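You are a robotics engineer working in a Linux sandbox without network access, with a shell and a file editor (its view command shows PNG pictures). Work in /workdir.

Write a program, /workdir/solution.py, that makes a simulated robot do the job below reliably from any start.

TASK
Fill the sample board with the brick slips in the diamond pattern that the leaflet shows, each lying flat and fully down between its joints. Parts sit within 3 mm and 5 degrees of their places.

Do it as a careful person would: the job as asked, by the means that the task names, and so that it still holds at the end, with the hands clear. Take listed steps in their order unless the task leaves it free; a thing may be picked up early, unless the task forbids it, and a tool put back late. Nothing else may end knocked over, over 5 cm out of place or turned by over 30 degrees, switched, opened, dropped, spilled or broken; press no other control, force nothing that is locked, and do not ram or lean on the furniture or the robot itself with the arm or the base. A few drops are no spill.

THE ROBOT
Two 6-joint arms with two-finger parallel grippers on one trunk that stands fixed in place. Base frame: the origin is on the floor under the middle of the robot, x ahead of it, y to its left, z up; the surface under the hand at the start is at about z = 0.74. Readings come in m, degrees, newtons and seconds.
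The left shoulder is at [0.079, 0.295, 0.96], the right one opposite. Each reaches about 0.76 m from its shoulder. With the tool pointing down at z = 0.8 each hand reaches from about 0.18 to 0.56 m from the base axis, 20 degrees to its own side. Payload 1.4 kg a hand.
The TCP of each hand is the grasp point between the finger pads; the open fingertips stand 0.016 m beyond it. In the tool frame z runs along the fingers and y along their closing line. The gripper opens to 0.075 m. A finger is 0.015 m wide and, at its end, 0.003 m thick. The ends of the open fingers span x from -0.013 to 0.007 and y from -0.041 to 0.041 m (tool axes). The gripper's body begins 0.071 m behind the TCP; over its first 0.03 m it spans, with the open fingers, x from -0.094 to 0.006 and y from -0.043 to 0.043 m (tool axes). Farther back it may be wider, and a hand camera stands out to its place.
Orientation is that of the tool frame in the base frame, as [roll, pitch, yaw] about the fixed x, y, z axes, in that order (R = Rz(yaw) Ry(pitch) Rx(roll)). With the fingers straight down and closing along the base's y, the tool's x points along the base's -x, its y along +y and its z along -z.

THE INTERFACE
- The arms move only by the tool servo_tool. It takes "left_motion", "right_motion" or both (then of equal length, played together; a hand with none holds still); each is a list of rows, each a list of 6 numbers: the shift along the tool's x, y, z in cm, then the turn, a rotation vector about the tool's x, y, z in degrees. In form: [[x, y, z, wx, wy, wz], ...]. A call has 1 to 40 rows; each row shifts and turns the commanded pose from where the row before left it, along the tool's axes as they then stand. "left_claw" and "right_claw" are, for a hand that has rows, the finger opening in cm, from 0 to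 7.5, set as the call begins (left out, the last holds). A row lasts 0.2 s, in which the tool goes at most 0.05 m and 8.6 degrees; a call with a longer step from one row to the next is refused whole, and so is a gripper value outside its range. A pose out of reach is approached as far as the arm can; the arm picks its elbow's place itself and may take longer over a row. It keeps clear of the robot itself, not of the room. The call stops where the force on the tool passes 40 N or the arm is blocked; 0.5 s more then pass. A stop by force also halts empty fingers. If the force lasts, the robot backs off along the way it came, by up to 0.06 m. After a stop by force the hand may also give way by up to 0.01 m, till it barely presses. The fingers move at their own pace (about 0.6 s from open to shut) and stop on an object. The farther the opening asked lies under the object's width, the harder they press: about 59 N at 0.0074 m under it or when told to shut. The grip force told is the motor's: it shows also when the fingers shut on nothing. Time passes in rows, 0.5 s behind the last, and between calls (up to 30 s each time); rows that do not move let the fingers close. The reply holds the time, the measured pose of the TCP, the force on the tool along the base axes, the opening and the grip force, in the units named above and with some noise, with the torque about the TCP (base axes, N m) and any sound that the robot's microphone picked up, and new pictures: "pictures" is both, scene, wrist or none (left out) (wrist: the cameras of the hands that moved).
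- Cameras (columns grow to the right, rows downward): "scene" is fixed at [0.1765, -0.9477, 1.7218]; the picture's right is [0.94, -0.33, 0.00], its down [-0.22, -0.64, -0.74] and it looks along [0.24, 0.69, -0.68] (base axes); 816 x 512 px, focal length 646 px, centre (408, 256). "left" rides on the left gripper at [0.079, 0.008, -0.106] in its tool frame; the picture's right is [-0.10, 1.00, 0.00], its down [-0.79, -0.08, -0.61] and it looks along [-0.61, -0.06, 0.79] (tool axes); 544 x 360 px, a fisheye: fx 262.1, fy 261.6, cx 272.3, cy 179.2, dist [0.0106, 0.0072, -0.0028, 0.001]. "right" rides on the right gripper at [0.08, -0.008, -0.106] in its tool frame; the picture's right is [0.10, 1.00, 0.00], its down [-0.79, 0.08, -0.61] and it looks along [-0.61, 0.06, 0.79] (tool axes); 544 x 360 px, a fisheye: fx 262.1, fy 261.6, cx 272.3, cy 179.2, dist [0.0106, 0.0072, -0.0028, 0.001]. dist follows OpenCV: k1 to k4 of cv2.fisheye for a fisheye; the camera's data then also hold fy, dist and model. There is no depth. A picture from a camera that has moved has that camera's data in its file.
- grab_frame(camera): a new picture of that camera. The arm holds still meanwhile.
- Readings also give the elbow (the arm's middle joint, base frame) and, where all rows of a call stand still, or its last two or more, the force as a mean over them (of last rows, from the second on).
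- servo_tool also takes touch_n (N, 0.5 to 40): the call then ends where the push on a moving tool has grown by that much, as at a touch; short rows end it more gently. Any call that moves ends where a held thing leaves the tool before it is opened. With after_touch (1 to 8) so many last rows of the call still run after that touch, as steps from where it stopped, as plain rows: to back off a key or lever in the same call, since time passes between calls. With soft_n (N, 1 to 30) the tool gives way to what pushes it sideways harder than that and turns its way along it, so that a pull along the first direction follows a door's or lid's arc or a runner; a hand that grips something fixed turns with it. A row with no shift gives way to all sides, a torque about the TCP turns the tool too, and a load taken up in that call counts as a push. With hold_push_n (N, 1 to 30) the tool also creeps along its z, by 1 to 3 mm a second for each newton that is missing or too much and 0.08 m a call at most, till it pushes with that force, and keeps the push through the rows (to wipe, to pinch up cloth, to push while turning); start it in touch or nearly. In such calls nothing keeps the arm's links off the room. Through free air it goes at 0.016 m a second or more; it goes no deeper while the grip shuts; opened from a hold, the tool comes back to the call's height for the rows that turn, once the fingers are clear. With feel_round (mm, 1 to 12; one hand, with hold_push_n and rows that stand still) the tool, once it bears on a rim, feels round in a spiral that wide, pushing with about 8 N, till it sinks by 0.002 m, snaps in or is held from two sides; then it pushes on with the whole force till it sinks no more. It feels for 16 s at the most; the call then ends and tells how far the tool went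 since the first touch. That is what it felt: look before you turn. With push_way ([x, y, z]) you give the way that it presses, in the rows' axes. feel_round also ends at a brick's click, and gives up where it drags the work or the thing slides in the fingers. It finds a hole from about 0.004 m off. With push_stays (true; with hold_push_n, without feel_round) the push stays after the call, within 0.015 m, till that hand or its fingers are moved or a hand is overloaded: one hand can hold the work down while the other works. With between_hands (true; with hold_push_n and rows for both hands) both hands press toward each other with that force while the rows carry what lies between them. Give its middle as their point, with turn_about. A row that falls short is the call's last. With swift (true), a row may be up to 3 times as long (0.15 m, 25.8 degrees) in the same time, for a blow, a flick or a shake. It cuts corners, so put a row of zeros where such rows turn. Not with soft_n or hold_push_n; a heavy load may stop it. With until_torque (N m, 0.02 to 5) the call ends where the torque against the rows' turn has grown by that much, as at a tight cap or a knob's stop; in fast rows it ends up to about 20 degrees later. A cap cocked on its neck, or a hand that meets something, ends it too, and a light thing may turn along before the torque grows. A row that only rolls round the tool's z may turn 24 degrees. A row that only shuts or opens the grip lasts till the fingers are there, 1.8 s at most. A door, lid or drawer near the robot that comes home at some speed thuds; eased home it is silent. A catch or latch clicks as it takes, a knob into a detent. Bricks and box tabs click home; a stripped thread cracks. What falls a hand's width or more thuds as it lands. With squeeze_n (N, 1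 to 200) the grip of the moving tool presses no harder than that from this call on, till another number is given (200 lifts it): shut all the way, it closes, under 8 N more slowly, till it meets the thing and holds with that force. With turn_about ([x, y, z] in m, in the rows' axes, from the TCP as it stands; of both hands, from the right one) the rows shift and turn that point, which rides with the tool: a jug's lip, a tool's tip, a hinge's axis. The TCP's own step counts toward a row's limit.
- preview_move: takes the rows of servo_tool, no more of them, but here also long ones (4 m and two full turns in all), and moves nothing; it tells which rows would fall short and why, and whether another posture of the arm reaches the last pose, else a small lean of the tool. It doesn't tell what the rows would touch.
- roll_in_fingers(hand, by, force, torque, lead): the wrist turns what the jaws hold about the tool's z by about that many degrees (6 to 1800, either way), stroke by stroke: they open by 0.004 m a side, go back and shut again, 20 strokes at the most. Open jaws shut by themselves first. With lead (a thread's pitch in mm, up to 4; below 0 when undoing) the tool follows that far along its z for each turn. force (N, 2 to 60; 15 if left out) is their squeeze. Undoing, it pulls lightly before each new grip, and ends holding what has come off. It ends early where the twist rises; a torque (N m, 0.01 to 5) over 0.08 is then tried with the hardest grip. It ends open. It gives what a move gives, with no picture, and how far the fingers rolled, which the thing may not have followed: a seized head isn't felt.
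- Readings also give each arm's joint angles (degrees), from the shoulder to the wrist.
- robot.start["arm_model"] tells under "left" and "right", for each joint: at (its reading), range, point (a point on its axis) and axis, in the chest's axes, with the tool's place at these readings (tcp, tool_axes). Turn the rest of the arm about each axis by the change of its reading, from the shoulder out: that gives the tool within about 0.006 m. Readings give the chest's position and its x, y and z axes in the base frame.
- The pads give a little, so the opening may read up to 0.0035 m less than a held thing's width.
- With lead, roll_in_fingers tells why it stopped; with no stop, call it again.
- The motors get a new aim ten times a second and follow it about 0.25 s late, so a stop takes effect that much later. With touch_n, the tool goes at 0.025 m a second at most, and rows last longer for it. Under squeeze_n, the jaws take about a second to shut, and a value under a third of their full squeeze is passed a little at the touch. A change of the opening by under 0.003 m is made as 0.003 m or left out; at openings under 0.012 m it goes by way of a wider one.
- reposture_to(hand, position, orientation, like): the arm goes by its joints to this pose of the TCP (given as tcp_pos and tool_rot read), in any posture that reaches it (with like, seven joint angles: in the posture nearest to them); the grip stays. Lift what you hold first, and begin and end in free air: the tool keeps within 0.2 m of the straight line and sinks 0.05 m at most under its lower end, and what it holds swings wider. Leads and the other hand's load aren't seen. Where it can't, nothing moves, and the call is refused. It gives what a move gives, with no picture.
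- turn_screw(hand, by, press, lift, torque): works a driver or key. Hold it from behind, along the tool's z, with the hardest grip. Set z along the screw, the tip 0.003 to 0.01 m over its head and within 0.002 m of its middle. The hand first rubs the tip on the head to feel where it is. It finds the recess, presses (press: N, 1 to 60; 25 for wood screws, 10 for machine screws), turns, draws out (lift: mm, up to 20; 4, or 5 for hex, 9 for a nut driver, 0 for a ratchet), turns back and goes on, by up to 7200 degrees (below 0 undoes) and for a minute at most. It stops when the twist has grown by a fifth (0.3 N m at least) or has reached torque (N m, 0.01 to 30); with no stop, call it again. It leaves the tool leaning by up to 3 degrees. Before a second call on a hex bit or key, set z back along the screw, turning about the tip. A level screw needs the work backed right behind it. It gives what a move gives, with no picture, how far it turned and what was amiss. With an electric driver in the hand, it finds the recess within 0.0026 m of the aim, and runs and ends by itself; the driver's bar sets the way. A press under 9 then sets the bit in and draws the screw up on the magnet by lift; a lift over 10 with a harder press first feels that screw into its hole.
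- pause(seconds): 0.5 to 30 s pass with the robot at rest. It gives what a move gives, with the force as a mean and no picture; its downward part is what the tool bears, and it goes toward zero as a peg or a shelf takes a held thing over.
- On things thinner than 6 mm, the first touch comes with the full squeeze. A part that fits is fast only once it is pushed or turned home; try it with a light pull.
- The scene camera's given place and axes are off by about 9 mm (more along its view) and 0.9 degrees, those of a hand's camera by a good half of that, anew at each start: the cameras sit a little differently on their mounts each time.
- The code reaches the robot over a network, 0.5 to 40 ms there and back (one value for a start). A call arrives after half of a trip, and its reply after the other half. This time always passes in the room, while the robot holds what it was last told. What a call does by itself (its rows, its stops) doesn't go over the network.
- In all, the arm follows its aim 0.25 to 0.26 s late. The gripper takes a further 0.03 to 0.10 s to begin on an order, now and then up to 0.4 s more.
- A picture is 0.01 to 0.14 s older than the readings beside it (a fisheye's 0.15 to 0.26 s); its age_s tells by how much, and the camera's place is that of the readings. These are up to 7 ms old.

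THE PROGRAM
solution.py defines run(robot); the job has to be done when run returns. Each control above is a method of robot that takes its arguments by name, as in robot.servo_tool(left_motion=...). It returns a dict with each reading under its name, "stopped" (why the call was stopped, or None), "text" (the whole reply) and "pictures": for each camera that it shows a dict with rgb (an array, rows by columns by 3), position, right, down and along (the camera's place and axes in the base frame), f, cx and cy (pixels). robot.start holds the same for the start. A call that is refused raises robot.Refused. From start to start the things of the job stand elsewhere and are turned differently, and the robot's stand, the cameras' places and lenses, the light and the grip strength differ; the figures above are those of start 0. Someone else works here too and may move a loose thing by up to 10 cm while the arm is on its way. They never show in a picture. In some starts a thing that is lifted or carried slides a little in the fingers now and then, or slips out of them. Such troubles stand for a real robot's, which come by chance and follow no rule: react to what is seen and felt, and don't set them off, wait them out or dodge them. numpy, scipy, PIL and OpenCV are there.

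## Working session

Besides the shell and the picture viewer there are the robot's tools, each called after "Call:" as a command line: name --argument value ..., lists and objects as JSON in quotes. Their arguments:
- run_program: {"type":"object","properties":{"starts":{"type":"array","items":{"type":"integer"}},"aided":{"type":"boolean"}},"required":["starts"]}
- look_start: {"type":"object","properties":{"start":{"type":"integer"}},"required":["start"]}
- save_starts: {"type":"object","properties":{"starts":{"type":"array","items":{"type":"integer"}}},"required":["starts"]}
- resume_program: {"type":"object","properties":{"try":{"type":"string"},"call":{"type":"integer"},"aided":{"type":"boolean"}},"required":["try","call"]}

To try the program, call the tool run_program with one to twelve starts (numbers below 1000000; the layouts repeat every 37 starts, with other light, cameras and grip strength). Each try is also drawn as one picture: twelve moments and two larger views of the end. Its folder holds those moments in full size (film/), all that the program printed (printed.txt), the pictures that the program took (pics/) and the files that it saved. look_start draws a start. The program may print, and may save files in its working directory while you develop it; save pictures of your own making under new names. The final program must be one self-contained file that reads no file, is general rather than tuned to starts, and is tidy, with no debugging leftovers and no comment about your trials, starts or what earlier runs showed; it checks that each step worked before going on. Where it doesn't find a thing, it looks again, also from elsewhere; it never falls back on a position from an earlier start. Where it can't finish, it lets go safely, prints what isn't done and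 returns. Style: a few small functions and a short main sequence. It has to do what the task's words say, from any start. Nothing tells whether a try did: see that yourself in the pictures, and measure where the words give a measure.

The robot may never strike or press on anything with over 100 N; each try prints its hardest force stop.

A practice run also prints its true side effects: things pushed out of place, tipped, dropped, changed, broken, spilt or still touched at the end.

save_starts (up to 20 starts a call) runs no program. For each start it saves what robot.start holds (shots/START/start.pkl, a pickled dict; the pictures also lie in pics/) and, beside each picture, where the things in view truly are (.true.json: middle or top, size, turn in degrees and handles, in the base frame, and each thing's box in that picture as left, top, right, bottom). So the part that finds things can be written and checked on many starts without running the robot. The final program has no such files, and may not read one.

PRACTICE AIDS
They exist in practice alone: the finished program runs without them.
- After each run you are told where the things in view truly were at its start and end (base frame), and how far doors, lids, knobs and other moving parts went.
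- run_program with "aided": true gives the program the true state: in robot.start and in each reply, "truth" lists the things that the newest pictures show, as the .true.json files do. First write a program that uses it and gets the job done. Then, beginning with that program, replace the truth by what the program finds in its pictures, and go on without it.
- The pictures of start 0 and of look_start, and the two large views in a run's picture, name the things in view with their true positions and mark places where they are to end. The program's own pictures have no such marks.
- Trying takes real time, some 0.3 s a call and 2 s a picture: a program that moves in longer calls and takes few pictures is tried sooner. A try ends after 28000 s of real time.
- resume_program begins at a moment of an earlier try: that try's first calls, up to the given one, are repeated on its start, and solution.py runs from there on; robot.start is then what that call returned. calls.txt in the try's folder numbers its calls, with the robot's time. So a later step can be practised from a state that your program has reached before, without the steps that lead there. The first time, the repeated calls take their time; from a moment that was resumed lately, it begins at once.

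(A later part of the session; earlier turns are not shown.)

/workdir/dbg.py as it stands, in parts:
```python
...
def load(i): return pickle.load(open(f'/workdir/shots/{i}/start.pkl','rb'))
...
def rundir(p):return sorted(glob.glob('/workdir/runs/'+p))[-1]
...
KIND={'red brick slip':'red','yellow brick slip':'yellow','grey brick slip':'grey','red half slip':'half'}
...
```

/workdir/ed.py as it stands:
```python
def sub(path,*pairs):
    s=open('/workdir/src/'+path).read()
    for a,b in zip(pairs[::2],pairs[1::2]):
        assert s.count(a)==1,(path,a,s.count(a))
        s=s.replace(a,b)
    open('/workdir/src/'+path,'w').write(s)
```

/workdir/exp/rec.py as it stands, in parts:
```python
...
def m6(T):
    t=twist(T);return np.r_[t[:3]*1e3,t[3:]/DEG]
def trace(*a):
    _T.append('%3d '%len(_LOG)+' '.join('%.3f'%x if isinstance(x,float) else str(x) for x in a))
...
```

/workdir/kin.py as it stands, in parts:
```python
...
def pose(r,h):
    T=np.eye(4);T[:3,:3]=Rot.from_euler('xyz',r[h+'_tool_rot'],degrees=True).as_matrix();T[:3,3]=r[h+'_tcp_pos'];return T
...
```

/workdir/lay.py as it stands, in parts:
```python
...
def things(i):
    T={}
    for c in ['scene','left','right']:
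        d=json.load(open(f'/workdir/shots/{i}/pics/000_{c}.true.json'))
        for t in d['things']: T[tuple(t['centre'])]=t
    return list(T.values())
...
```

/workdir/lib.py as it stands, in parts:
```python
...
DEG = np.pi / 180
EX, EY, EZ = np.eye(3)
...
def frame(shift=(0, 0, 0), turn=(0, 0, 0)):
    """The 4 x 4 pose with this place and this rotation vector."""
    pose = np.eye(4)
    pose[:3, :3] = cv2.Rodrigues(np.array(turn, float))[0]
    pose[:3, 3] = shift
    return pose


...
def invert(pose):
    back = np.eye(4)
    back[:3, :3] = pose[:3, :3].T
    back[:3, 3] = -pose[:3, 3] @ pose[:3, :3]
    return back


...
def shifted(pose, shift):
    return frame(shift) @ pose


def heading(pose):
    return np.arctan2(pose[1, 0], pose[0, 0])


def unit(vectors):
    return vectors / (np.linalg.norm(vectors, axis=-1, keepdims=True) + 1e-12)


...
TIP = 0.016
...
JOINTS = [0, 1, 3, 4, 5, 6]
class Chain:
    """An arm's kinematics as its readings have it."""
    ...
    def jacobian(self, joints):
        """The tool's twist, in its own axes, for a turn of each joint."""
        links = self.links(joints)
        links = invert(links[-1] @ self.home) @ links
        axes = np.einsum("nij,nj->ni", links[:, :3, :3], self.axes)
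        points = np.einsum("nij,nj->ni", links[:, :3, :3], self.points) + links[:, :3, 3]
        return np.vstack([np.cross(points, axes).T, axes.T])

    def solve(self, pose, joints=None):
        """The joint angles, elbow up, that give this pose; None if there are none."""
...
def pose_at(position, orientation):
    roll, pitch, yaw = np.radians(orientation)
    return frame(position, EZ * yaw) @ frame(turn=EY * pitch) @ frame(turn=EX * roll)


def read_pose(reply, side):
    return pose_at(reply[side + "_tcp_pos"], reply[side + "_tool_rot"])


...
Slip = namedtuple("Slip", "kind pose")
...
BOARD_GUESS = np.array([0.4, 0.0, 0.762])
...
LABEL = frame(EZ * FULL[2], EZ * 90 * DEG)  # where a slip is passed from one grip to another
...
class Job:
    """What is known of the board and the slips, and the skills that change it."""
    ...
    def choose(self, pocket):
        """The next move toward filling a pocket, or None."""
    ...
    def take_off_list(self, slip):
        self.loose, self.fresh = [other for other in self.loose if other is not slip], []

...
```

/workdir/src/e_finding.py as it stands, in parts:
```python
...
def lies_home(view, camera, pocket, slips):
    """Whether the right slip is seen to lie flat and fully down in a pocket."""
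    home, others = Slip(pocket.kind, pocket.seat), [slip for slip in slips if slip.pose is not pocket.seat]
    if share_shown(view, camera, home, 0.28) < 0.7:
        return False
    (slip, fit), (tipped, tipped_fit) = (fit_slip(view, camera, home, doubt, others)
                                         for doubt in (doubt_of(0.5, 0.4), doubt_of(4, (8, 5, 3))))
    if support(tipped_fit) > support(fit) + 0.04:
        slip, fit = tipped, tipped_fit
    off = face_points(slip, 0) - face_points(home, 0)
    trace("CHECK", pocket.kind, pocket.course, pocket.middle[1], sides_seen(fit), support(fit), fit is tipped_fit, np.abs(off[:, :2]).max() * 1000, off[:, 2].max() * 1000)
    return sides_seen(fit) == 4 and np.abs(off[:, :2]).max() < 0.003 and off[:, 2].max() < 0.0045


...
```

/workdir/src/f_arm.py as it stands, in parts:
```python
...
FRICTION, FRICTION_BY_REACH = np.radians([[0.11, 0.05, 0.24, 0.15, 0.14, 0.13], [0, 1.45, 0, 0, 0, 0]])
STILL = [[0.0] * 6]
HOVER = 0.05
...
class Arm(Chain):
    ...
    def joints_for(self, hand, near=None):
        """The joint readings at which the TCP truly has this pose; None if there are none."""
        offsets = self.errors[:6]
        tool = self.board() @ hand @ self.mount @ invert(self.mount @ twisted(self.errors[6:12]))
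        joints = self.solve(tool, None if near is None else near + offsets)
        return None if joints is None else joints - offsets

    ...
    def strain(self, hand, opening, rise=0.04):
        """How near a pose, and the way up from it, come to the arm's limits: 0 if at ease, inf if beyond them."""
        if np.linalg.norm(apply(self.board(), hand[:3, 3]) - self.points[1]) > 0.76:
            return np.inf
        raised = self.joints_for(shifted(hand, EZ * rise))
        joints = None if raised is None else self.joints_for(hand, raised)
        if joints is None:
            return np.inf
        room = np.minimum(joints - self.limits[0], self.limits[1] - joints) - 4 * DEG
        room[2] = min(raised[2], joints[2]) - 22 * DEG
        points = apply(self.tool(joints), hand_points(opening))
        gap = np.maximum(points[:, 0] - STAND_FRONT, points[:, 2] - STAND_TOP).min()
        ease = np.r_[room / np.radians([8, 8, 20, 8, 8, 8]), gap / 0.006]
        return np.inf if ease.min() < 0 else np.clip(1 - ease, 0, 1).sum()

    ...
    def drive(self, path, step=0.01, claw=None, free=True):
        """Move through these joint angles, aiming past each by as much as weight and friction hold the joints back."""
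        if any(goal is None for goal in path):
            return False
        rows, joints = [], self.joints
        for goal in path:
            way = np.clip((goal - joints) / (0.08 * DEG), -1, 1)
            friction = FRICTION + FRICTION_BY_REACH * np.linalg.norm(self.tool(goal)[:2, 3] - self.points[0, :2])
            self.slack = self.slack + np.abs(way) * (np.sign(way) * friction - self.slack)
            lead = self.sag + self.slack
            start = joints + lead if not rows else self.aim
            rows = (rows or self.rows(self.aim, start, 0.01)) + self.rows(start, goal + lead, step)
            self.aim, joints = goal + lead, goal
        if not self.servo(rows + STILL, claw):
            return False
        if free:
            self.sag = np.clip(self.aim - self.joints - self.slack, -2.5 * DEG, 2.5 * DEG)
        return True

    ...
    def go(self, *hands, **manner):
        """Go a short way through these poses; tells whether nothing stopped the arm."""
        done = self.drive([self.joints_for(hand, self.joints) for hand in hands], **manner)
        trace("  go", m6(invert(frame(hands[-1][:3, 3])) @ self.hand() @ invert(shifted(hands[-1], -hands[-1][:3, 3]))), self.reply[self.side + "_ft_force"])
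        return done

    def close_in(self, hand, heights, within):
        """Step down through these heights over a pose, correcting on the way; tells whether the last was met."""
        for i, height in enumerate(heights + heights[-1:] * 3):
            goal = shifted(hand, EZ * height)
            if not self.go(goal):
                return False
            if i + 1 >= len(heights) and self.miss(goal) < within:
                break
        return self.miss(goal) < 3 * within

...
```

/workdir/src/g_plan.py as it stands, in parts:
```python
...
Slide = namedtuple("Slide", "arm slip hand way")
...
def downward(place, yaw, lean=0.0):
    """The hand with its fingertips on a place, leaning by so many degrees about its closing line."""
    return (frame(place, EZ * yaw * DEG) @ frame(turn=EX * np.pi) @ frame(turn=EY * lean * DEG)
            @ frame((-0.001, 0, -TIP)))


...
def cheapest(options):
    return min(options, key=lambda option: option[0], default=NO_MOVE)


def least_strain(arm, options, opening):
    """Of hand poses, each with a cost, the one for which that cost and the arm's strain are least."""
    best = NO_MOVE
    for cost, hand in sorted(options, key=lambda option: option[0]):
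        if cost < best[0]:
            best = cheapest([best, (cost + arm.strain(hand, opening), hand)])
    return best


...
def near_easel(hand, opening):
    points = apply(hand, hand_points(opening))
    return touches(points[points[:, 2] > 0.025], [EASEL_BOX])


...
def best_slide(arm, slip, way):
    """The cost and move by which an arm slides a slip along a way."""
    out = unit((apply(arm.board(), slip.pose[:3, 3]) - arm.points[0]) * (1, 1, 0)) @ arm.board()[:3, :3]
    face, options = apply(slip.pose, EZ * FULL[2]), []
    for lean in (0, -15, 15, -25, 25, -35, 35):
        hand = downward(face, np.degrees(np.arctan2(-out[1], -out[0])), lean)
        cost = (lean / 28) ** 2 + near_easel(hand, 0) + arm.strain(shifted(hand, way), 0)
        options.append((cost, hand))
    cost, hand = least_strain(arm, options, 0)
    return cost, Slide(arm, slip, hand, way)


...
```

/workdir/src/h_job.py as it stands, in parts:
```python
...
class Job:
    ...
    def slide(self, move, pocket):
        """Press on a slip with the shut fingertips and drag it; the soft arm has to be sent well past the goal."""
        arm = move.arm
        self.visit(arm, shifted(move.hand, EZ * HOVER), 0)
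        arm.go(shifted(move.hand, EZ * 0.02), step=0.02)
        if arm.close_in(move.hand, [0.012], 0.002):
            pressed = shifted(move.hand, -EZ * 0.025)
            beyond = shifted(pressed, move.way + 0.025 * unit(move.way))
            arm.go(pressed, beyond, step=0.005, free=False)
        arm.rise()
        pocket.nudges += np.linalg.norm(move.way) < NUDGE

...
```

View /workdir/runs/013_start7/film.png

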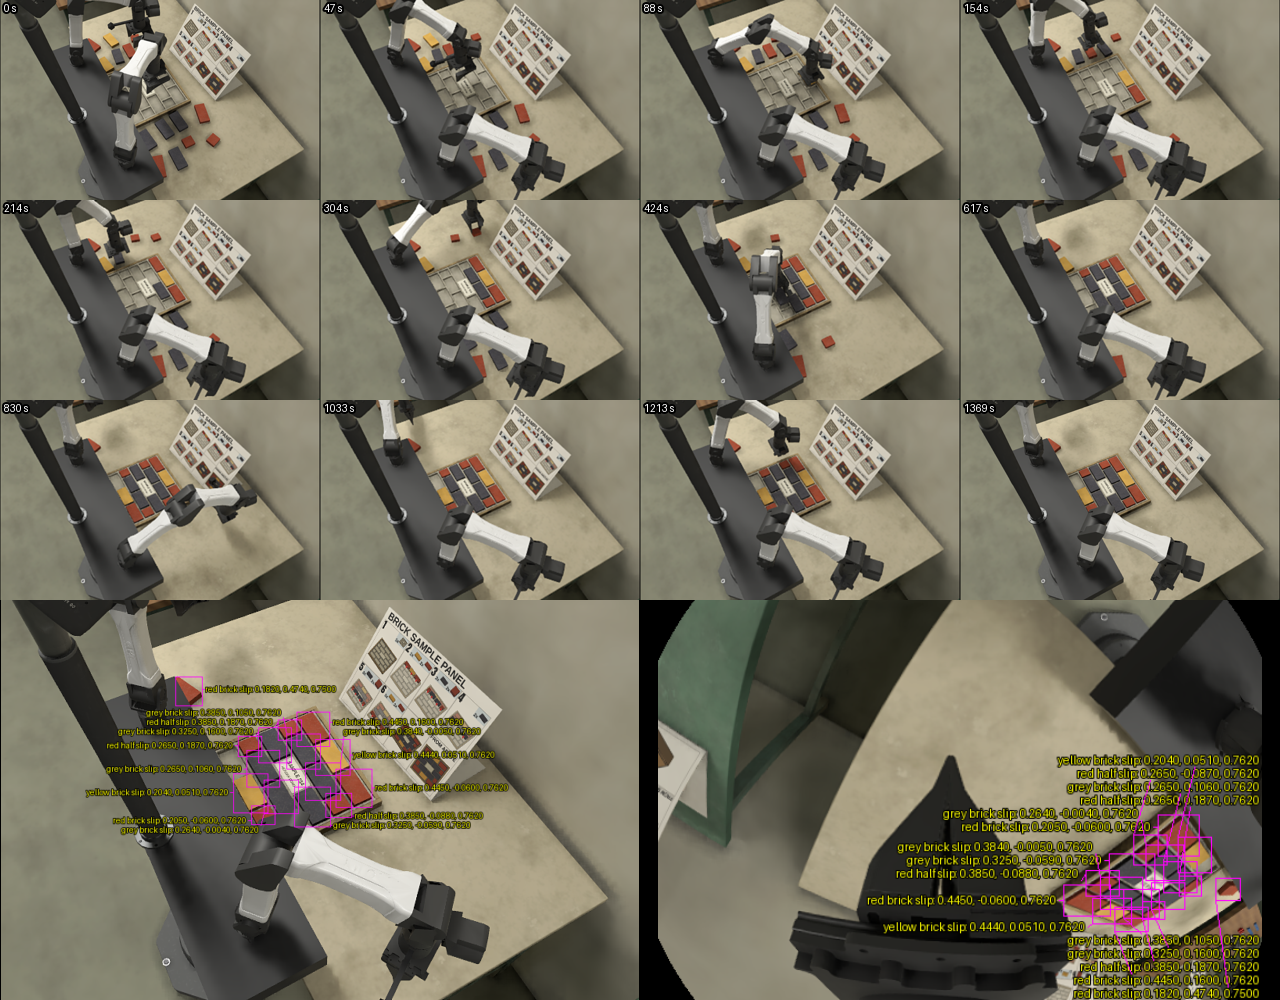

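```bash
cd /workdir && cat > an18.py <<'E'
from dbg import *
import sys
np.set_printoptions(precision=2,suppress=True,linewidth=200)
X=[];Y=[];C=[]
for p in sys.argv[1:]:
    L=pickle.load(open(rundir(p)+'/log.pkl','rb'));ch={s:Chain(L[0][2],s) for s in('left','right')};cmd={}
    for i,(n,k,r) in enumerate(L[1:],2):
        if n=='reposture_to':cmd[k['hand']]=pose_at(k['position'],k['orientation'])
        if n!='servo_tool':continue
        s='left' if 'left_motion' in k else 'right'
        if r['stopped'] or 'out of reach' in r['text']:cmd.pop(s,None)
        if s not in cmd:continue
        for row in k[s+'_motion']:cmd[s]=cmd[s]@frame(np.array(row[:3])/100,np.radians(row[3:]))
        c=ch[s];T=read_pose(r,s);q=c.solve(T,np.radians(r[s+'_joint angles'])[JOINTS]);a=c.solve(cmd[s],q)
        if a is None:continue
        W=np.r_[np.array(r[s+'_ft_force'])@T[:3,:3],np.array(r[s+'_ft_torque'])@T[:3,:3]]
        X.append(a-q);Y.append(-c.jacobian(q).T@W);C.append((p,i,np.linalg.norm(W[:3])))
X,Y=np.array(X),np.array(Y)
for j in range(6):
    A=np.c_[X[:,j],np.ones(len(X))];k=np.linalg.lstsq(A,Y[:,j],rcond=None)[0];print(j,k,'corr %.2f'%np.corrcoef(X[:,j],Y[:,j])[0,1],'sd deg %.2f'%(X[:,j].std()/DEG),'mean %.2f'%(X[:,j].mean()/DEG))
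for i in np.argsort(-np.abs(X).max(1))[:14]:print(C[i][:2],X[i]/DEG,Y[i])
E
python an18.py 012_start19 013_start7 013_start10
```

```text
0 [9. 0.] corr 0.21 sd deg 0.35 mean -0.09
1 [10.33 -0.11] corr 0.26 sd deg 0.94 mean -0.06
2 [12.21 -0.09] corr 0.34 sd deg 1.10 mean -0.02
3 [ 6.43 -0.05] corr 0.24 sd deg 1.03 mean -0.04
4 [6.6  0.01] corr 0.51 sd deg 0.55 mean -0.08
5 [0.99 0.  ] corr 0.10 sd deg 0.42 mean -0.02
('012_start19', 403) [ -0.11   0.25   0.12 -10.84  -1.48   0.27] [ 0.32  0.43 -1.87 -2.24 -0.32  0.07]
('013_start7', 376) [  0.5   -0.09  -0.71 -10.45  -1.8    1.31] [ 0.16 -0.03 -2.15 -2.12 -0.28  0.15]
('013_start7', 263) [ -0.69   0.62  -1.38 -10.22   2.02  -0.98] [-0.27  0.37 -2.01 -2.26  0.32 -0.13]
('013_start7', 342) [ -0.16   0.89  -0.79 -10.05  -0.58   0.09] [ 0.01  0.43 -1.43 -1.81 -0.07  0.04]
('012_start19', 491) [ 0.11  0.93  0.85 -9.1  -2.73  0.47] [ 0.59  0.64 -1.11 -1.71 -0.5   0.17]
('013_start7', 524) [-1.17  2.6   1.05 -7.22  4.18 -1.41] [-0.69  3.8   1.51 -1.41  0.82 -0.21]
('013_start10', 494) [-0.12  3.64 -6.84  3.84  0.1   0.22] [-0.08 -0.35 -0.54 -0.56  0.03  0.1 ]
('013_start10', 486) [-0.12  3.54 -6.08  3.36 -0.34  0.26] [-0.02 -0.89 -1.15 -1.06  0.    0.16]
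('012_start19', 660) [ 0.22 -2.51  6.05 -3.17  0.15  0.67] [ 0.56 -0.5  -0.9  -0.78 -0.02 -0.13]
('013_start7', 517) [ 0.89  2.66  1.04 -5.53 -5.21  1.3 ] [ 1.    3.2   1.37 -1.11 -0.9   0.25]
('013_start7', 510) [-1.32  2.28  2.37 -3.62  5.29 -1.94] [-1.14  3.98  3.2  -0.21  1.16 -0.35]
('012_start19', 540) [ 1.02  1.6   4.89 -2.58 -2.05  1.4 ] [ 0.49  5.05  3.69  0.11 -0.39  0.07]
('012_start19', 612) [-0.41 -3.17  4.59 -2.24 -0.78 -0.52] [-0.58 -0.12  0.47  0.52  0.18  0.1 ]
('012_start19', 550) [ 0.95  1.61  4.48 -2.15 -3.34  1.42] [ 0.83  4.43  3.04 -0.1  -0.66  0.2 ]
```

```bash
cd /workdir && cat > an19.py <<'E'
from dbg import *
import sys
np.set_printoptions(precision=1,suppress=True,linewidth=200)
K=np.array([80,80,80,10,10,10.])
for a in sys.argv[1:]:
    p,idx=a.split(':');idx=[int(x) for x in idx.split(',')]
    L=pickle.load(open(rundir(p)+'/log.pkl','rb'));ch={s:Chain(L[0][2],s) for s in('left','right')};cmd={};prev=None
    for i,(n,k,r) in enumerate(L[1:],2):
        if n=='reposture_to':cmd[k['hand']]=pose_at(k['position'],k['orientation'])
        if n!='servo_tool':continue
        s='left' if 'left_motion' in k else 'right'
        if s not in cmd:continue
        for row in k[s+'_motion']:cmd[s]=cmd[s]@frame(np.array(row[:3])/100,np.radians(row[3:]))
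        if i not in idx:continue
        c=ch[s];T=read_pose(r,s);q=c.solve(T,np.radians(r[s+'_joint angles'])[JOINTS]);aim=c.solve(cmd[s],q)
        J=c.jacobian(q);Jt=T[:3,:3]@(J[:3]+np.cross(J[3:].T,EZ*TIP).T)
        w=np.array([1,1,1,8,8,8.]);F=np.linalg.lstsq(Jt.T*w[:,None],K*(aim-q)*w,rcond=None)[0]
        print(p,i,'F',F,'d',(aim-q)/DEG,'res',(Jt.T@F/K-(aim-q))/DEG,'q',q/DEG,'z',T[:3,2],[l for l in r['text'].split('\n') if 'reach' in l])
E
python an19.py 013_start7:263,342,376 012_start19:403,491,274 013_start10:400,401,402,403,411,412,413,486,494; awk '$1>=476 && $1<=500' runs/013_start10/trace.txt | cut -c1-150
```

```text
013_start7 263 F [ 4.5 -0.5 -6.3] d [ -0.7   0.6  -1.4 -10.2   2.   -1. ] res [ 0.4 -0.3  0.4 -0.1  0.1  0.2] q [ 24.6  42.  109.2  56.6  91.6  -8.2] z [-0.4 -0.2 -0.9] []
013_start7 342 F [ 2.5 -0.8 -8.2] d [ -0.2   0.9  -0.8 -10.   -0.6   0.1] res [ 0.3 -0.2  0.2 -0.   0.1  0.2] q [ -3.1  38.9 114.2  52.3  87.3   6.5] z [-0.4 -0.1 -0.9] []
013_start7 376 F [ 4.1  0.9 -6.7] d [  0.5  -0.1  -0.7 -10.4  -1.8   1.3] res [-0.2  0.4 -0.4  0.  -0.2 -0.7] q [-14.9  38.5 116.4  52.8  91.3   5.6] z [-0.5  0.1 -0.9] []
012_start19 274 F [ 55.4  61.5 107.8] d [ 33.7  43.  -81.   34.1 -17.4  25.7] res [-27.  -66.1  60.8  -7.5  -8.4 -18.5] q [ 20.8  41.  102.2  69.3  93.8  -7.9] z [-0.5 -0.3 -0.8] []
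012_start19 403 F [ 1.9 -1.  -9.4] d [ -0.1   0.2   0.1 -10.8  -1.5   0.3] res [ 0.3  0.6 -0.6  0.1  0.  -0.1] q [ -6.   39.  115.2  54.2  90.3  -4.6] z [-0.5 -0.  -0.9] []
012_start19 491 F [ 0.8 -3.4 -8.5] d [ 0.1  0.9  0.8 -9.1 -2.7  0.5] res [ 0.4  0.5 -0.7  0.1  0.1  0.3] q [-36.1  60.5  85.1  78.9  85.2   4.9] z [-0.5 -0.5 -0.7] []
013_start10 400 F [ 0.4 -0.2 -1.9] d [-0.   1.9 -2.1  0.9  0.3 -0.2] res [-0.1 -1.1  2.5 -0.2 -0.   0.1] q [ 8.1 72.1 39.4 33.6 90.5  2.7] z [ 0.6  0.1 -0.8] []
013_start10 401 F [ 0.6 -0.2 -1.6] d [ 0.1  1.3 -1.1  0.4  0.4  0.2] res [-0.2 -0.6  1.4 -0.1 -0.2 -0.3] q [ 8.3 73.  36.6 35.3 90.5  2.7] z [ 0.6  0.1 -0.8] []
013_start10 402 F [-1.7 -0.9  0.7] d [-0.5 -0.   0.6  1.9  0.7 -0.2] res [ 0.1  0.1 -0.2  0.   0.1  0. ] q [ 4.6 53.5 84.4  4.4 87.9 -0.2] z [ 0.6  0.1 -0.8] []
013_start10 403 F [-1.1 -0.5  1.2] d [-0.3 -0.3  0.5  0.6  0.2 -0.3] res [ 0.2  0.1 -0.4  0.1  0.1  0.2] q [  2.   40.2 110.9  -7.8  86.9  -2.1] z [ 0.6  0.1 -0.8] []
013_start10 411 F [-0.2 -0.1  1.2] d [-0.2 -0.5 -0.3 -0.4  0.   0.2] res [ 0.2 -0.   0.  -0.   0.  -0.2] q [ 8.  70.2 42.2 32.4 90.4  2.7] z [ 0.6  0.1 -0.8] []
013_start10 412 F [-1.9 -0.9  0.5] d [-0.6 -0.1  1.   2.1  0.5 -0.7] res [ 0.3  0.2 -0.6  0.1  0.2  0.5] q [ 4.3 53.1 85.5  3.  87.7  0.4] z [ 0.6  0.1 -0.8] []
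013_start10 413 F [-1.5 -0.5  1. ] d [-0.4 -0.1  0.3  1.3  0.2 -0.3] res [ 0.3  0.  -0.1  0.   0.2  0.3] q [  1.6  39.5 112.6  -9.6  86.4  -2.2] z [ 0.6  0.1 -0.8] []
013_start10 486 F [-1.8 -0.1 -0.5] d [-0.1  3.5 -6.1  3.4 -0.3  0.3] res [ 0.2 -3.1  6.5 -0.7  0.  -0.7] q [ 10.   73.5  30.8  64.4 112.9  81.9] z [ 0.2 -0.4 -0.9] []
013_start10 494 F [-2.2 -0.4  0.3] d [-0.1  3.6 -6.8  3.8  0.1  0.2] res [ 0.1 -3.5  7.2 -0.7  0.  -0.8] q [ 10.   73.6  27.9  68.5 112.6  81.5] z [ 0.2 -0.4 -0.9] []
476 board 1.000 29 [ 1.1 -0.5 -0.7 -0.  -0.3  0.2]
476 scan 1 [('red', 162, -275, -12, 0, 0, 108)]
476 CHOSE red 4 4.960 ('Slide', False, 'right', array([ 162.3, -275.1,  -12.2,   -0.3,   -0.3,  108.1]))
478   go [-3.   0.3 -5.3 -0.1  1.3  0.2] [2.0, 1.5, -0.3]
479   go [-0.5 -0.6  1.3  0.1 -0.3 -0.4] [4.4, 1.1, 0.3]
480   go [12.4  3.6  5.4  0.9 -1.7  0.1] [1.8, 0.6, -0.7]
481   go [ 3.3  0.2 -1.2  0.3  0.   0. ] [0.1, -0.2, -1.4]
483 board 1.000 30 [ 0.8 -0.7 -0.7 -0.1 -0.2  0.3]
483 scan 1 [('red', 157, -278, -12, 0, 0, 108)]
483 CHOSE red 4 2.357 ('Carry', False, 'right', array([ 157.3, -278.4,  -11.8,   -0.3,   -0.3,  107.6]))
485 board 0.000 0 [ 0. -0.  0.  0.  0.  0.]
485 scan 1 [('red', 156, -280, -12, 0, 0, 107)]
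485 CHOSE red 4 1.999 ('Carry', False, 'right', array([ 156.4, -280.5,  -12.1,   -0.4,   -0.3,  107. ]))
486   go [-5.4 -3.  -5.2 -0.4  0.9 -0.4] [-4.4, -0.5, -0.3]
487   go [ -8.2  -0.4 -16.1  -0.3   2.1  -0.1] [-1.2, -0.2, 2.4]
488   go [-1.1 -0.8  4.5  0.   0.2 -0.1] [-1.4, -0.4, 0.1]
489   go [ -5.1  -0.1 -12.4  -0.2   1.5   0.1] [-3.4, -1.2, 0.3]
490   go [ 1.7 -0.   3.8  0.2 -0.4  0. ] [3.0, -0.4, -0.1]
491   go [-1.6  0.2 -1.1 -0.  -0.   0. ] [3.8, 0.6, -0.2]
492   go [-5.1 -2.2 -5.3 -0.4  1.3 -0.1] [-6.5, -0.1, 5.5]
492 NOPICK
494   go [-6.8 -1.6 -8.7 -0.2  1.5  0. ] [-2.5, -0.2, 0.0]
496 board 0.000 0 [ 0. -0. -0.  0.  0.  0.]
496 scan 1 [('red', 151, -283, -12, 0, 0, 110)]
496 CHOSE red 4 1.367 ('Carry', False, 'right', array([ 151.1, -283.2,  -12.3,   -0.3,   -0.5,  110.2]))
498 board 0.000 0 [ 0. -0.  0.  0.  0.  0.]
498 scan 1 [('red', 151, -281, -13, -1, 0, 110)]
498 CHOSE red 4 1.415 ('Carry', False, 'right', array([ 150.7, -280.7,  -12.8,   -0.5,   -0. ,  110.1]))
499   go [-1.3 -1.4 -1.3 -0.4  0.4 -0.1] [-0.9, -0.7, 0.8]
500   go [-0.4 -0.7 -1.1 -0.4  0.3 -0. ] [-0.3, 0.2, 0.7]
```

```bash
cd /workdir && cat > an20.py <<'E'
from dbg import *
import sys
np.set_printoptions(precision=1,suppress=True,linewidth=200)
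for p in sys.argv[1:]:
    L=pickle.load(open(rundir(p)+'/log.pkl','rb'));ch={s:Chain(L[0][2],s) for s in('left','right')};cmd={}
    G={int(l.split()[0]):l.split('go')[1].split(']')[0] for l in open(rundir(p)+'/trace.txt') if '  go' in l}
    for i,(n,k,r) in enumerate(L[1:],2):
        if n=='reposture_to':cmd[k['hand']]=pose_at(k['position'],k['orientation'])
        if n!='servo_tool':continue
        s='left' if 'left_motion' in k else 'right'
        if s not in cmd:continue
        for row in k[s+'_motion']:cmd[s]=cmd[s]@frame(np.array(row[:3])/100,np.radians(row[3:]))
        c=ch[s];T=read_pose(r,s);q0=np.radians(r[s+'_joint angles'])[JOINTS];q=c.solve(T,q0);aim=c.solve(cmd[s],q)
        if q[2]<42*DEG:print(p[-7:],i,s[0],'elbow %.1f read %.1f'%(q[2]/DEG,q0[2]/DEG),'d',(aim-q)[1:4]/DEG,G.get(i,'')[:20])
E
python an20.py 013_start10 013_start11 | head -90
```

```text
start10 39 l elbow 40.5 read 40.7 d [-0.5  0.3 -1.3] 
start10 41 l elbow 40.5 read 40.5 d [ 0.  -0.5 -0.9]  [-0.4  0.7  1.2 -0.
start10 42 l elbow 40.3 read 40.6 d [-0.  -0.5 -0.6]  [ 0.5 -1.3 -0.2 -0.
start10 43 l elbow 41.4 read 41.6 d [ 0.1 -0.8 -0.2]  [-1.3  1.  -2.5  0.
start10 45 l elbow 39.2 read 39.7 d [-0.6  0.7 -1.5]  [ 1.5 -1.   2.6 -0.
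start10 47 l elbow 41.7 read 41.8 d [ 0.1 -0.9 -0.3]  [-0.5 -0.5  1.  -0.
start10 48 l elbow 41.3 read 41.3 d [-0.1 -0.8 -0.3]  [-0.1 -0.1 -1.2  0.
start10 51 l elbow 36.5 read 36.7 d [-0.9 -0.2  0.2]  [ 5.2 -3.1 15.7 -1.
start10 88 l elbow 41.4 read 41.3 d [ 0.4 -1.3 -0.2] 
start10 90 l elbow 40.9 read 41.0 d [ 0.1 -0.9 -0.3]  [ 2.1 -0.  -0.6  0.
start10 91 l elbow 42.0 read 42.2 d [-1.5 -0.2 -0.7]  [-0.6 -0.3  2.1  0.
start10 101 l elbow 35.6 read 35.8 d [-0.7 -1.1  0.6]  [ 4.7 -1.3  9.2 -0.
start10 140 l elbow 41.5 read 41.5 d [-0.4  0.5 -0.4]  [ 0.4 -1.2  1.3 -0.
start10 150 l elbow 38.3 read 38.3 d [-1.4  0.2 -0.2]  [ 3.3 -1.4  5.8 -0.
start10 162 r elbow 33.1 read 32.9 d [ 1.2 -2.4  1.3] 
start10 164 r elbow 35.9 read 36.0 d [ 0.  -1.1  0.2]  [ 1.7 -0.7  7.3  0.
start10 165 r elbow 37.5 read 37.7 d [ 1.2 -0.9  0.5]  [ 0.5  1.1 -3.2  0.
start10 166 r elbow 38.2 read 38.6 d [-0.8 -0.9  0.5]  [-1.  -0.8 -3.2 -0.
start10 168 r elbow 41.9 read 42.1 d [-0.3 -2.1  0.8]  [-2.7 -0.3 -1.1 -0.
start10 169 r elbow 39.7 read 39.5 d [ 0.8 -1.2  0.4]  [ 2.9  1.5  2.   0.
start10 171 r elbow 41.9 read 41.5 d [ 1.7 -3.2  1.6]  [-1.1  0.2  0.3  0.
start10 172 r elbow 41.3 read 41.2 d [ 1.6 -3.   1.6]  [-0.9 -1.2 -2.1 -0.
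start10 173 r elbow 41.7 read 41.6 d [ 1.1 -0.8 -0.1]  [-0.8  0.8  1.8  0.
start10 175 r elbow 34.5 read 34.2 d [ 0.9 -3.8  2.2]  [ 0.2  0.2  3.7  0.
start10 300 r elbow 38.7 read 38.4 d [ 1.4 -1.3  0.6] 
start10 302 r elbow 41.7 read 41.6 d [ 1.2 -0.5  0. ]  [-0.2  1.6 -1.1 -0.
start10 307 r elbow 39.8 read 39.8 d [-1.3 -0.6 -0.3]  [-2.6  0.6 -6.9  0.
start10 326 l elbow 37.8 read 38.1 d [ 0.1  1.1 -0.9] 
start10 334 l elbow 38.3 read 38.5 d [-1.8  0.2 -0.5]  [ 0.7 -0.2 -1.9 -0.
start10 398 r elbow 33.1 read 33.3 d [ 1.4 -1.7  0.9] 
start10 399 r elbow 36.8 read 36.8 d [ 1.6 -0.8  0. ]  [ 0.   0.6  3.2  0.
start10 400 r elbow 39.4 read 39.1 d [ 1.9 -2.1  0.9]  [-1.3 -1.1 -2.9 -0.
start10 401 r elbow 36.6 read 36.5 d [ 1.3 -1.1  0.4]  [ 1.3  0.9  0.9 -0.
start10 407 r elbow 38.7 read 38.9 d [ 1.5 -1.9  0.4] 
start10 408 r elbow 41.9 read 42.0 d [ 1.8 -1.7  0.9]  [ 1.2  0.6  1.9  0.
start10 410 r elbow 41.3 read 41.3 d [-0.5 -0.5 -0.3]  [ 1.  -0.5  4.1 -0.
start10 462 r elbow 37.3 read 37.0 d [ 2.6 -3.9  1.8] 
start10 463 r elbow 39.6 read 39.5 d [ 2.  -1.9  1. ]  [-3.6 -0.2 -5.2 -0.
start10 464 r elbow 41.9 read 41.6 d [ 0.7 -2.7  1.7]  [ 0.1  0.1  0.5 -0.
start10 470 r elbow 39.8 read 39.7 d [ 1.9 -2.9  1.8] 
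start10 471 r elbow 42.0 read 41.8 d [ 1.6 -0.8  0.2]  [-1.   0.7  2.9  0.
start10 477 r elbow 41.4 read 41.2 d [ 2.4 -3.5  1.9] 
start10 484 r elbow 30.1 read 30.2 d [ 2.4 -3.7  2.2] 
start10 486 r elbow 30.8 read 30.8 d [ 3.5 -6.1  3.4]  [-5.4 -3.  -5.2 -0.
start10 487 r elbow 30.3 read 30.4 d [ 2.4 -4.2  2.6]  [ -8.2  -0.4 -16.1 
start10 488 r elbow 29.5 read 29.2 d [ 1.1 -2.4  1.5]  [-1.1 -0.8  4.5  0.
start10 489 r elbow 29.5 read 29.7 d [ 1.4 -1.7  1.1]  [ -5.1  -0.1 -12.4 
start10 490 r elbow 29.0 read 28.7 d [-0.4 -0.8  0.6]  [ 1.7 -0.   3.8  0.
start10 491 r elbow 32.3 read 32.4 d [ 0.7 -3.3  2. ]  [-1.6  0.2 -1.1 -0.
start10 492 r elbow 32.7 read 32.8 d [ 2.  -2.3  1.3]  [-5.1 -2.2 -5.3 -0.
start10 493 r elbow 33.8 read 33.9 d [ 2.6 -3.5  2.3] 
start10 494 r elbow 27.9 read 27.8 d [ 3.6 -6.8  3.8]  [-6.8 -1.6 -8.7 -0.
start10 497 r elbow 36.5 read 36.4 d [ 2.3 -3.2  1.8] 
start10 499 r elbow 37.9 read 37.7 d [ 2.1 -2.2  1.2]  [-1.3 -1.4 -1.3 -0.
start10 500 r elbow 38.1 read 38.1 d [ 1.6 -1.4  0.6]  [-0.4 -0.7 -1.1 -0.
start10 501 r elbow 38.8 read 38.7 d [-0.2 -0.8 -0. ]  [ 0.1 -0.1  2.1 -0.
start10 502 r elbow 41.9 read 41.8 d [ 1.7 -1.4  0.7]  [ 0.5  0.5 -1.3  0.
start10 503 r elbow 41.9 read 41.8 d [ 1.5 -1.4  0.8] 
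start10 504 r elbow 38.5 read 38.6 d [-0.1 -4.2  1.9]  [ -5.6  -0.8 -13.  
start10 519 r elbow 38.6 read 38.7 d [ 0.3 -3.   1.6]  [ 2.1  3.7 10.7  1.
start11 102 l elbow 38.1 read 37.9 d [-1.2 -0.4  0.5]  [ 6.2 -2.2  6.4 -0.
start11 150 r elbow 40.6 read 40.5 d [ 0.7 -0.6  0.3] 
start11 158 r elbow 40.2 read 40.2 d [-1.1 -0.9  0.6]  [-1.4  1.1 -5.3  0.
start11 174 l elbow 39.6 read 39.7 d [-0.1  1.2 -0.8] 
start11 265 l elbow 36.4 read 36.4 d [ 2.1 -2.2  0.8] 
start11 267 l elbow 35.5 read 35.3 d [ 1.9 -2.3  1.2]  [ 0.3 -0.4 -2.4 -0.
start11 268 l elbow 34.1 read 34.3 d [ 0.5  0.4 -0.7]  [ 0.3 -0.2  5.4 -0.
start11 269 l elbow 38.9 read 38.7 d [ 0.1 -1.3  0.4]  [-2.2  0.5 -4.9  0.
start11 270 l elbow 36.6 read 37.0 d [ 1.2 -1.2  0.8]  [ 1.5  0.2 -1.7  0.
start11 271 l elbow 39.1 read 38.8 d [ 1.2 -0.4  0.1]  [-0.2  0.3  1.   0.
start11 272 l elbow 39.2 read 39.1 d [ 1.1 -0.5  0.3] 
start11 273 l elbow 30.9 read 30.7 d [-1.2 -1.5  0.6]  [-3.7  0.9 -8.3  0.
start11 316 l elbow 38.0 read 38.0 d [ 1.1 -0.9  0.2] 
start11 319 l elbow 41.7 read 41.8 d [ 1.3 -1.2  0.2]  [ 0.9 -0.3  3.1  0.
start11 323 l elbow 36.5 read 36.3 d [-1.4 -0.7  0.2]  [-1.3 -0.  -6.4  0.
```

```bash
cd /workdir && python - <<'E'
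from ed import sub
sub('f_arm.py',
'''            self.sag = np.clip(self.aim - self.joints - self.slack, -2.5 * DEG, 2.5 * DEG)
''','''            sag = self.aim - self.joints - self.slack
            self.sag = sag / max(1, np.linalg.norm(self.jacobian(self.joints)[:3] @ sag) / 0.025, np.abs(sag).max() / (7 * DEG))
''',
'joints[2]) - 22 * DEG','joints[2]) - 26 * DEG',
'STILL = [[','STIFFNESS = np.array([80, 80, 80, 10, 10, 10])      # N m for each radian that a joint gives way\nSTILL = [[',
'''    def close_in(self''','''    def drag(self, hand, way):
        """Press down with the fingertips at a pose and go along a way, aiming off by as much as the joints give."""
        path, pull = [], 4.5 * unit(way)
        for share, force in [(0, -7 * EZ)] + [(share, pull - 7 * EZ) for share in np.linspace(0, 1, 6)]:
            joints, push = self.joints_for(shifted(hand, share * way), self.joints), force @ hand[:3, :3]
            if joints is not None:
                path.append(joints + np.r_[push, np.cross(EZ * TIP, push)] @ self.jacobian(joints) / STIFFNESS)
        self.drive(path, step=0.006, free=False)
        trace("DRAG", m6(invert(shifted(hand, way)) @ self.hand()), (self.hand()[:3, 3] - hand[:3, 3]) * 1000, way * 1000, self.reply[self.side + "_ft_force"])

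    def close_in(self''')
sub('h_job.py','''            pressed = shifted(move.hand, -EZ * 0.025)
            beyond = shifted(pressed, move.way + 0.025 * unit(move.way))
            arm.go(pressed, beyond, step=0.005, free=False)
''','''            arm.drag(move.hand, move.way + 0.008 * unit(move.way))
''','''"""Press on a slip with the shut fingertips and drag it; the soft arm has to be sent well past the goal."""''',
'''"""Press on a slip with the shut fingertips and drag it."""''')
sub('g_plan.py','''    for lean in (0, -15, 15, -25, 25, -35, 35):
        hand = downward(face, np.degrees(np.arctan2(-out[1], -out[0])), lean)
        cost = (lean / 28) ** 2 + near_easel(hand, 0) + arm.strain(shifted(hand, way), 0)
        options.append((cost, hand))
    cost, hand = least_strain(arm, options, 0)
    return cost, Slide(arm, slip, hand, way)
''','''    for lean, swing in itertools.product((0, -15, 15, -25, 25, -35, 35), (0, -30, 30, -60, 60)):
        hand = downward(face, np.degrees(np.arctan2(-out[1], -out[0])) + swing, lean)
        options.append(((lean / 28) ** 2 + (swing / 60) ** 2 + near_easel(hand, 0), hand))
    cost, hand = least_strain(arm, options, 0, way)
    return cost, Slide(arm, slip, hand, way)
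''',
'''def least_strain(arm, options, opening):
    """Of hand poses, each with a cost, the one for which that cost and the arm's strain are least."""
''','''def least_strain(arm, options, opening, *ways):
    """Of hand poses, each with a cost, the one for which that cost and the strain there and along ways are least."""
''',
'''        if cost < best[0]:
            best = cheapest([best, (cost + arm.strain(hand, opening), hand)])
''','''        for way in (np.zeros(3), *ways):
            cost += arm.strain(shifted(hand, way), opening) if cost < best[0] else 0
        best = cheapest([best, (cost, hand)])
''')
sub('e_finding.py','off[:, 2].max() < 0.0045','off[:, 2].max() < 0.006')
E
./mk.sh; sed -n 1,60p lay.py
```

```text
import json,pickle,numpy as np
import cv2
def things(i):
    T={}
    for c in ['scene','left','right']:
        d=json.load(open(f'/workdir/shots/{i}/pics/000_{c}.true.json'))
        for t in d['things']: T[tuple(t['centre'])]=t
    return list(T.values())
if __name__=='__main__':
  ims=[]
  for i in range(20):
    T=things(i)
    s=pickle.load(open(f'shots/{i}/start.pkl','rb'))
    d=[min(np.hypot(t['centre'][0]-.06,t['centre'][1]-y) for y in(.3,-.3)) for t in T]
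    print(i,len(T),np.round(sorted(d),2), s['chest position'], {t['centre'][2] for t in T}, s['arm_model']['left']['point'][0],{tuple(t['size']) for t in T})
    im=np.full((400,600,3),230,np.uint8)
    P=lambda x,y:(int(300-y*500),int(400-x*500))
    for t in T:
        c=np.array(t['centre'][:2]);a=np.radians(t['yaw']);u=np.array([np.cos(a),np.sin(a)]);v=np.array([-u[1],u[0]])
        pts=[P(*(c+u*t['size'][0]/2*p+v*t['size'][1]/2*q)) for p,q in[(1,1),(1,-1),(-1,-1),(-1,1)]]
        cv2.fillPoly(im,[np.array(pts)],{'r':(0,0,200),'y':(0,200,230),'g':(70,70,70)}[t['name'][0]])
    for y in(.3,-.3):
        cv2.circle(im,P(.06,y),int(.535*500),(255,0,0),1);cv2.circle(im,P(.06,y),3,(255,0,0),1)
    cv2.putText(im,str(i),(10,20),0,.7,(0,0,0))
    ims.append(cv2.resize(im,None,fx=.75,fy=.75,interpolation=cv2.INTER_AREA))
  cv2.imwrite('v/a.png',np.vstack([np.hstack(ims[r*4:r*4+4]) for r in range(5)]))
```

```bash
cd /workdir && python - <<'E'
import pickle,numpy as np
np.set_printoptions(precision=3,suppress=True,linewidth=200)
B=pickle.load(open('boards.pkl','rb'));print(type(B));
for k in (B if isinstance(B,dict) else range(len(B))):print(k,B[k][:3,3] if hasattr(B[k],'shape') and B[k].ndim==2 else B[k])
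E
grep -l "choose" *.py
```

```text
<class 'dict'>
0 [array([ 0.457,  0.041,  0.761, -0.429,  3.181, -2.396, 96.714]), array([  0.455,   0.065,   0.75 ,  -0.501,   0.321,   2.935, 118.726])]
1 [array([  0.4  ,  -0.044,   0.755,   1.084,  -0.924,   5.241, 127.251]), array([  0.368,  -0.051,   0.768,  -0.52 ,  -0.035,   1.396, 140.413])]
2 [array([  0.363,   0.053,   0.757,   0.914,   2.25 ,  -1.376, 132.591]), array([  0.385,   0.044,   0.762,   0.964,   1.427,  -3.906, 148.52 ])]
3 [array([  0.368,   0.039,   0.776,  -1.48 ,  -0.048,  -1.546, 198.611]), array([  0.384,   0.058,   0.772,   1.281,  -2.841,  -1.052, 126.724])]
4 [array([  0.415,  -0.004,   0.762,  -0.246,  -0.726,  -1.927, 161.101]), array([  0.429,   0.006,   0.767,  -0.502,   0.016,   2.977, 135.983])]
5 [array([  0.372,  -0.065,   0.776,  -2.582,  -1.849,  -1.24 , 120.236]), array([ 0.367, -0.044,  0.765,  1.797,  3.329,  0.973, 97.696])]
6 [array([  0.368,   0.001,   0.759,   1.583,   0.771,  -2.45 , 110.029]), array([  0.367,  -0.008,   0.757,  -0.317,   3.062,  -0.339, 112.1  ])]
7 [array([  0.339,   0.037,   0.76 ,  -2.311,   1.18 ,   5.984, 133.071]), array([  0.321,   0.039,   0.761,  -0.981,   0.444,  -0.053, 135.932])]
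8 [array([  0.383,  -0.106,   0.77 ,  -0.602,  -1.823,   2.289, 167.753]), array([  0.375,  -0.112,   0.763,  -2.557,   0.592,   2.114, 132.47 ])]
9 [array([  0.476,  -0.002,   0.775,  -0.735,  -0.764,   0.795, 153.947]), array([  0.454,   0.019,   0.763,   1.398,   2.742,   3.062, 119.578])]
10 [array([  0.476,   0.075,   0.757,   4.12 ,  -0.73 ,   0.811, 105.392]), array([  0.492,   0.037,   0.75 ,  -1.988,   0.12 ,  -2.249, 105.554])]
11 [array([  0.459,  -0.096,   0.762,   0.611,   0.754,   3.821, 149.743]), array([  0.416,  -0.103,   0.759,  -0.713,   1.169,   0.251, 135.238])]
12 [array([  0.422,   0.098,   0.76 ,   0.128,   0.641,   0.057, 170.999]), array([  0.436,   0.091,   0.764,  -1.008,  -0.406,  -2.225, 126.561])]
13 [array([  0.428,  -0.105,   0.77 ,  -1.937,  -0.174,   1.527, 135.901]), array([  0.424,  -0.094,   0.77 ,   1.241,   0.083,   0.96 , 162.488])]
14 [array([  0.382,   0.106,   0.761,   0.81 ,  -2.724,  -1.638, 136.137]), array([  0.379,   0.089,   0.76 ,  -2.503,   0.461,   0.69 , 115.89 ])]
15 [array([  0.445,  -0.024,   0.746,  -0.314,   2.35 ,  -2.883, 102.968]), array([ 0.445, -0.008,  0.732, -2.616,  2.283,  2.117, 74.777])]
16 [array([  0.408,  -0.011,   0.772,  -1.912,   1.169,  -1.448, 122.626]), array([ 0.429,  0.02 ,  0.792,  2.274, -2.946,  0.092, 77.141])]
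17 [array([  0.431,   0.059,   0.75 ,   0.155,   1.89 ,   1.821, 134.797]), array([ 0.45 ,  0.074,  0.775,  3.514, -5.559, -0.157, 70.032])]
18 [array([  0.379,  -0.06 ,   0.777,  -1.208,  -2.578,  -0.194, 122.459]), array([  0.385,  -0.057,   0.767,  -0.104,   0.936,  -2.071, 163.768])]
19 [array([  0.303,   0.049,   0.759,   0.65 ,   2.029,  -6.441, 127.386]), array([  0.33 ,   0.062,   0.77 ,   0.602,  -2.248,   1.284, 146.184])]
lib.py
solution.py
```

```bash
cd /workdir && cat > sim.py <<'E'
from dbg import *
import sys,lay,time,lib
np.set_printoptions(precision=0,suppress=True,linewidth=200)
B=pickle.load(open('boards.pkl','rb'))
def home(i):
    c=(B[i][0][:2]+B[i][1][:2])/2;return np.array([round((c[0]-.025)/.05)*.05+.025,round(c[1]/.05)*.05,.762])
class R:pass
def sim(i,pos,seed):
    rng=np.random.default_rng(seed);r=R();r.start=load(i);job=Job(r)
    for a in job.arms:
        a.errors=np.r_[rng.normal(size=6)*np.radians([.7,.8,.8,2.5,2.5,2.5]),np.zeros(6),pos-BOARD_GUESS,0,0,0]
    job.loose=[Slip(KIND[t['name']],frame(np.array(t['centre'])-home(i),EZ*t['yaw']*DEG)) for t in lay.things(i)]
    notes=[]
    for p in job.pockets:
        for n in range(6):
            m=job.choose(p)
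            if m is None:notes.append('FAIL %s%d y%.2f '%(p.kind,p.course,p.middle[1])+str([((s.pose[:2,3]+pos[:2])*1000,round(np.degrees(heading(s.pose)))) for s in job.loose if s.kind==p.kind]).replace('array',''));break
            job.take_off_list(m.slip);job.working=m.arm
            if isinstance(m,Slide):job.loose.append(Slip(m.slip.kind,shifted(m.slip.pose,m.way)));notes.append('s')
            elif m.target is LABEL:job.loose.append(Slip(m.slip.kind,LABEL));notes.append('L')
            else:p.filled=True;break
        else:notes.append('LOOP %s%d'%(p.kind,p.course))
    return ''.join(n if len(n)==1 else ' '+n+' ' for n in notes)
if __name__=='__main__':
    from multiprocessing import Pool
    POS=[(.325,-.1),(.325,-.05),(.325,0),(.325,.1),(.475,-.1),(.475,-.05),(.475,.1),(.425,.1),(.375,-.1)]
    rng=np.random.default_rng(int(sys.argv[1]));jobs=[(int(rng.integers(20)),np.array([*p,.762]),int(rng.integers(1e6))) for p in POS for _ in range(int(sys.argv[2]))]
    with Pool(2) as P:
        for j,o in zip(jobs,P.starmap(sim,jobs,1)):print(j[0],j[1][:2]*1000,j[2],o)
E
export OMP_NUM_THREADS=1; time python sim.py 0 3
```

```text
Still running in the background as job /tmp/bash_jobs.1000/50c1530c61f6 (pid 4149).
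```

```bash
cat /tmp/bash_jobs.1000/50c1530c61f6/stdout /tmp/bash_jobs.1000/50c1530c61f6/stderr | cut -c1-260
```

```text
17 [ 325. -100.] 636961 ssss
10 [ 325. -100.] 269786 ss FAIL yellow4 y0.00 [(([172., 156.]), -102)] sL FAIL red4 y0.11 [(([180., 330.]), -68)] 
6 [ 325. -100.] 40973 ss FAIL yellow4 y0.00 [(([178., 164.]), -99)] ss
1 [325. -50.] 16527 sssss
3 [325. -50.] 813270 ssLs FAIL red4 y0.11 [(([166., 345.]), -91)] 
12 [325. -50.] 912755 s FAIL grey3 y0.06 [(([ 170., -340.]), -102)] sss
10 [325.   0.] 606635 ss FAIL yellow4 y0.00 [(([172., 256.]), -102)] ss
19 [325.   0.] 729496 ssss
12 [325.   0.] 543624 sssLssL
11 [325. 100.] 935072 ssss
5 [325. 100.] 815853  FAIL grey3 y0.06 [(([ 166., -158.]), -89)] s FAIL red4 y-0.11 [(([ 186., -339.]), -120), (([172., 503.]), -98)]  FAIL red4 y0.11 [(([ 186., -339.]), -120), (([172., 503.]), -98)] 
13 [325. 100.] 2738 sssss
7 [ 475. -100.] 857404  FAIL half3 y0.14 [(([693., 204.]), -94)] s
11 [ 475. -100.] 33585  FAIL half3 y-0.14 [(([ 689., -468.]), -101), (([729., 264.]), -96)]  FAIL half3 y0.14 [(([ 689., -468.]), -101), (([729., 264.]), -96)] 
15 [ 475. -100.] 729655  FAIL grey3 y0.06 [(([725., 153.]), -77)]  FAIL half3 y0.14 [(([ 712., -491.]), -76)] s FAIL red4 y0.11 [(([ 701., -366.]), -87)] 
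16 [475. -50.] 175655 ss
1 [475. -50.] 863178  FAIL grey3 y0.06 [(([686., 166.]), -86)] 
0 [475. -50.] 541461 s
1 [475. 100.] 299711 s FAIL half3 y0.14 [(([685., 473.]), -103)] 
9 [475. 100.] 422687 s
8 [475. 100.] 28319  FAIL half3 y0.14 [(([684., 455.]), 19)] 
0 [425. 100.] 124283 
0 [425. 100.] 670624 
10 [425. 100.] 647189 s
5 [ 375. -100.] 615385 ss
15 [ 375. -100.] 383677 ss
9 [ 375. -100.] 997209 s

real	9m55.902s
user	19m34.395s
sys	0m0.504s
```

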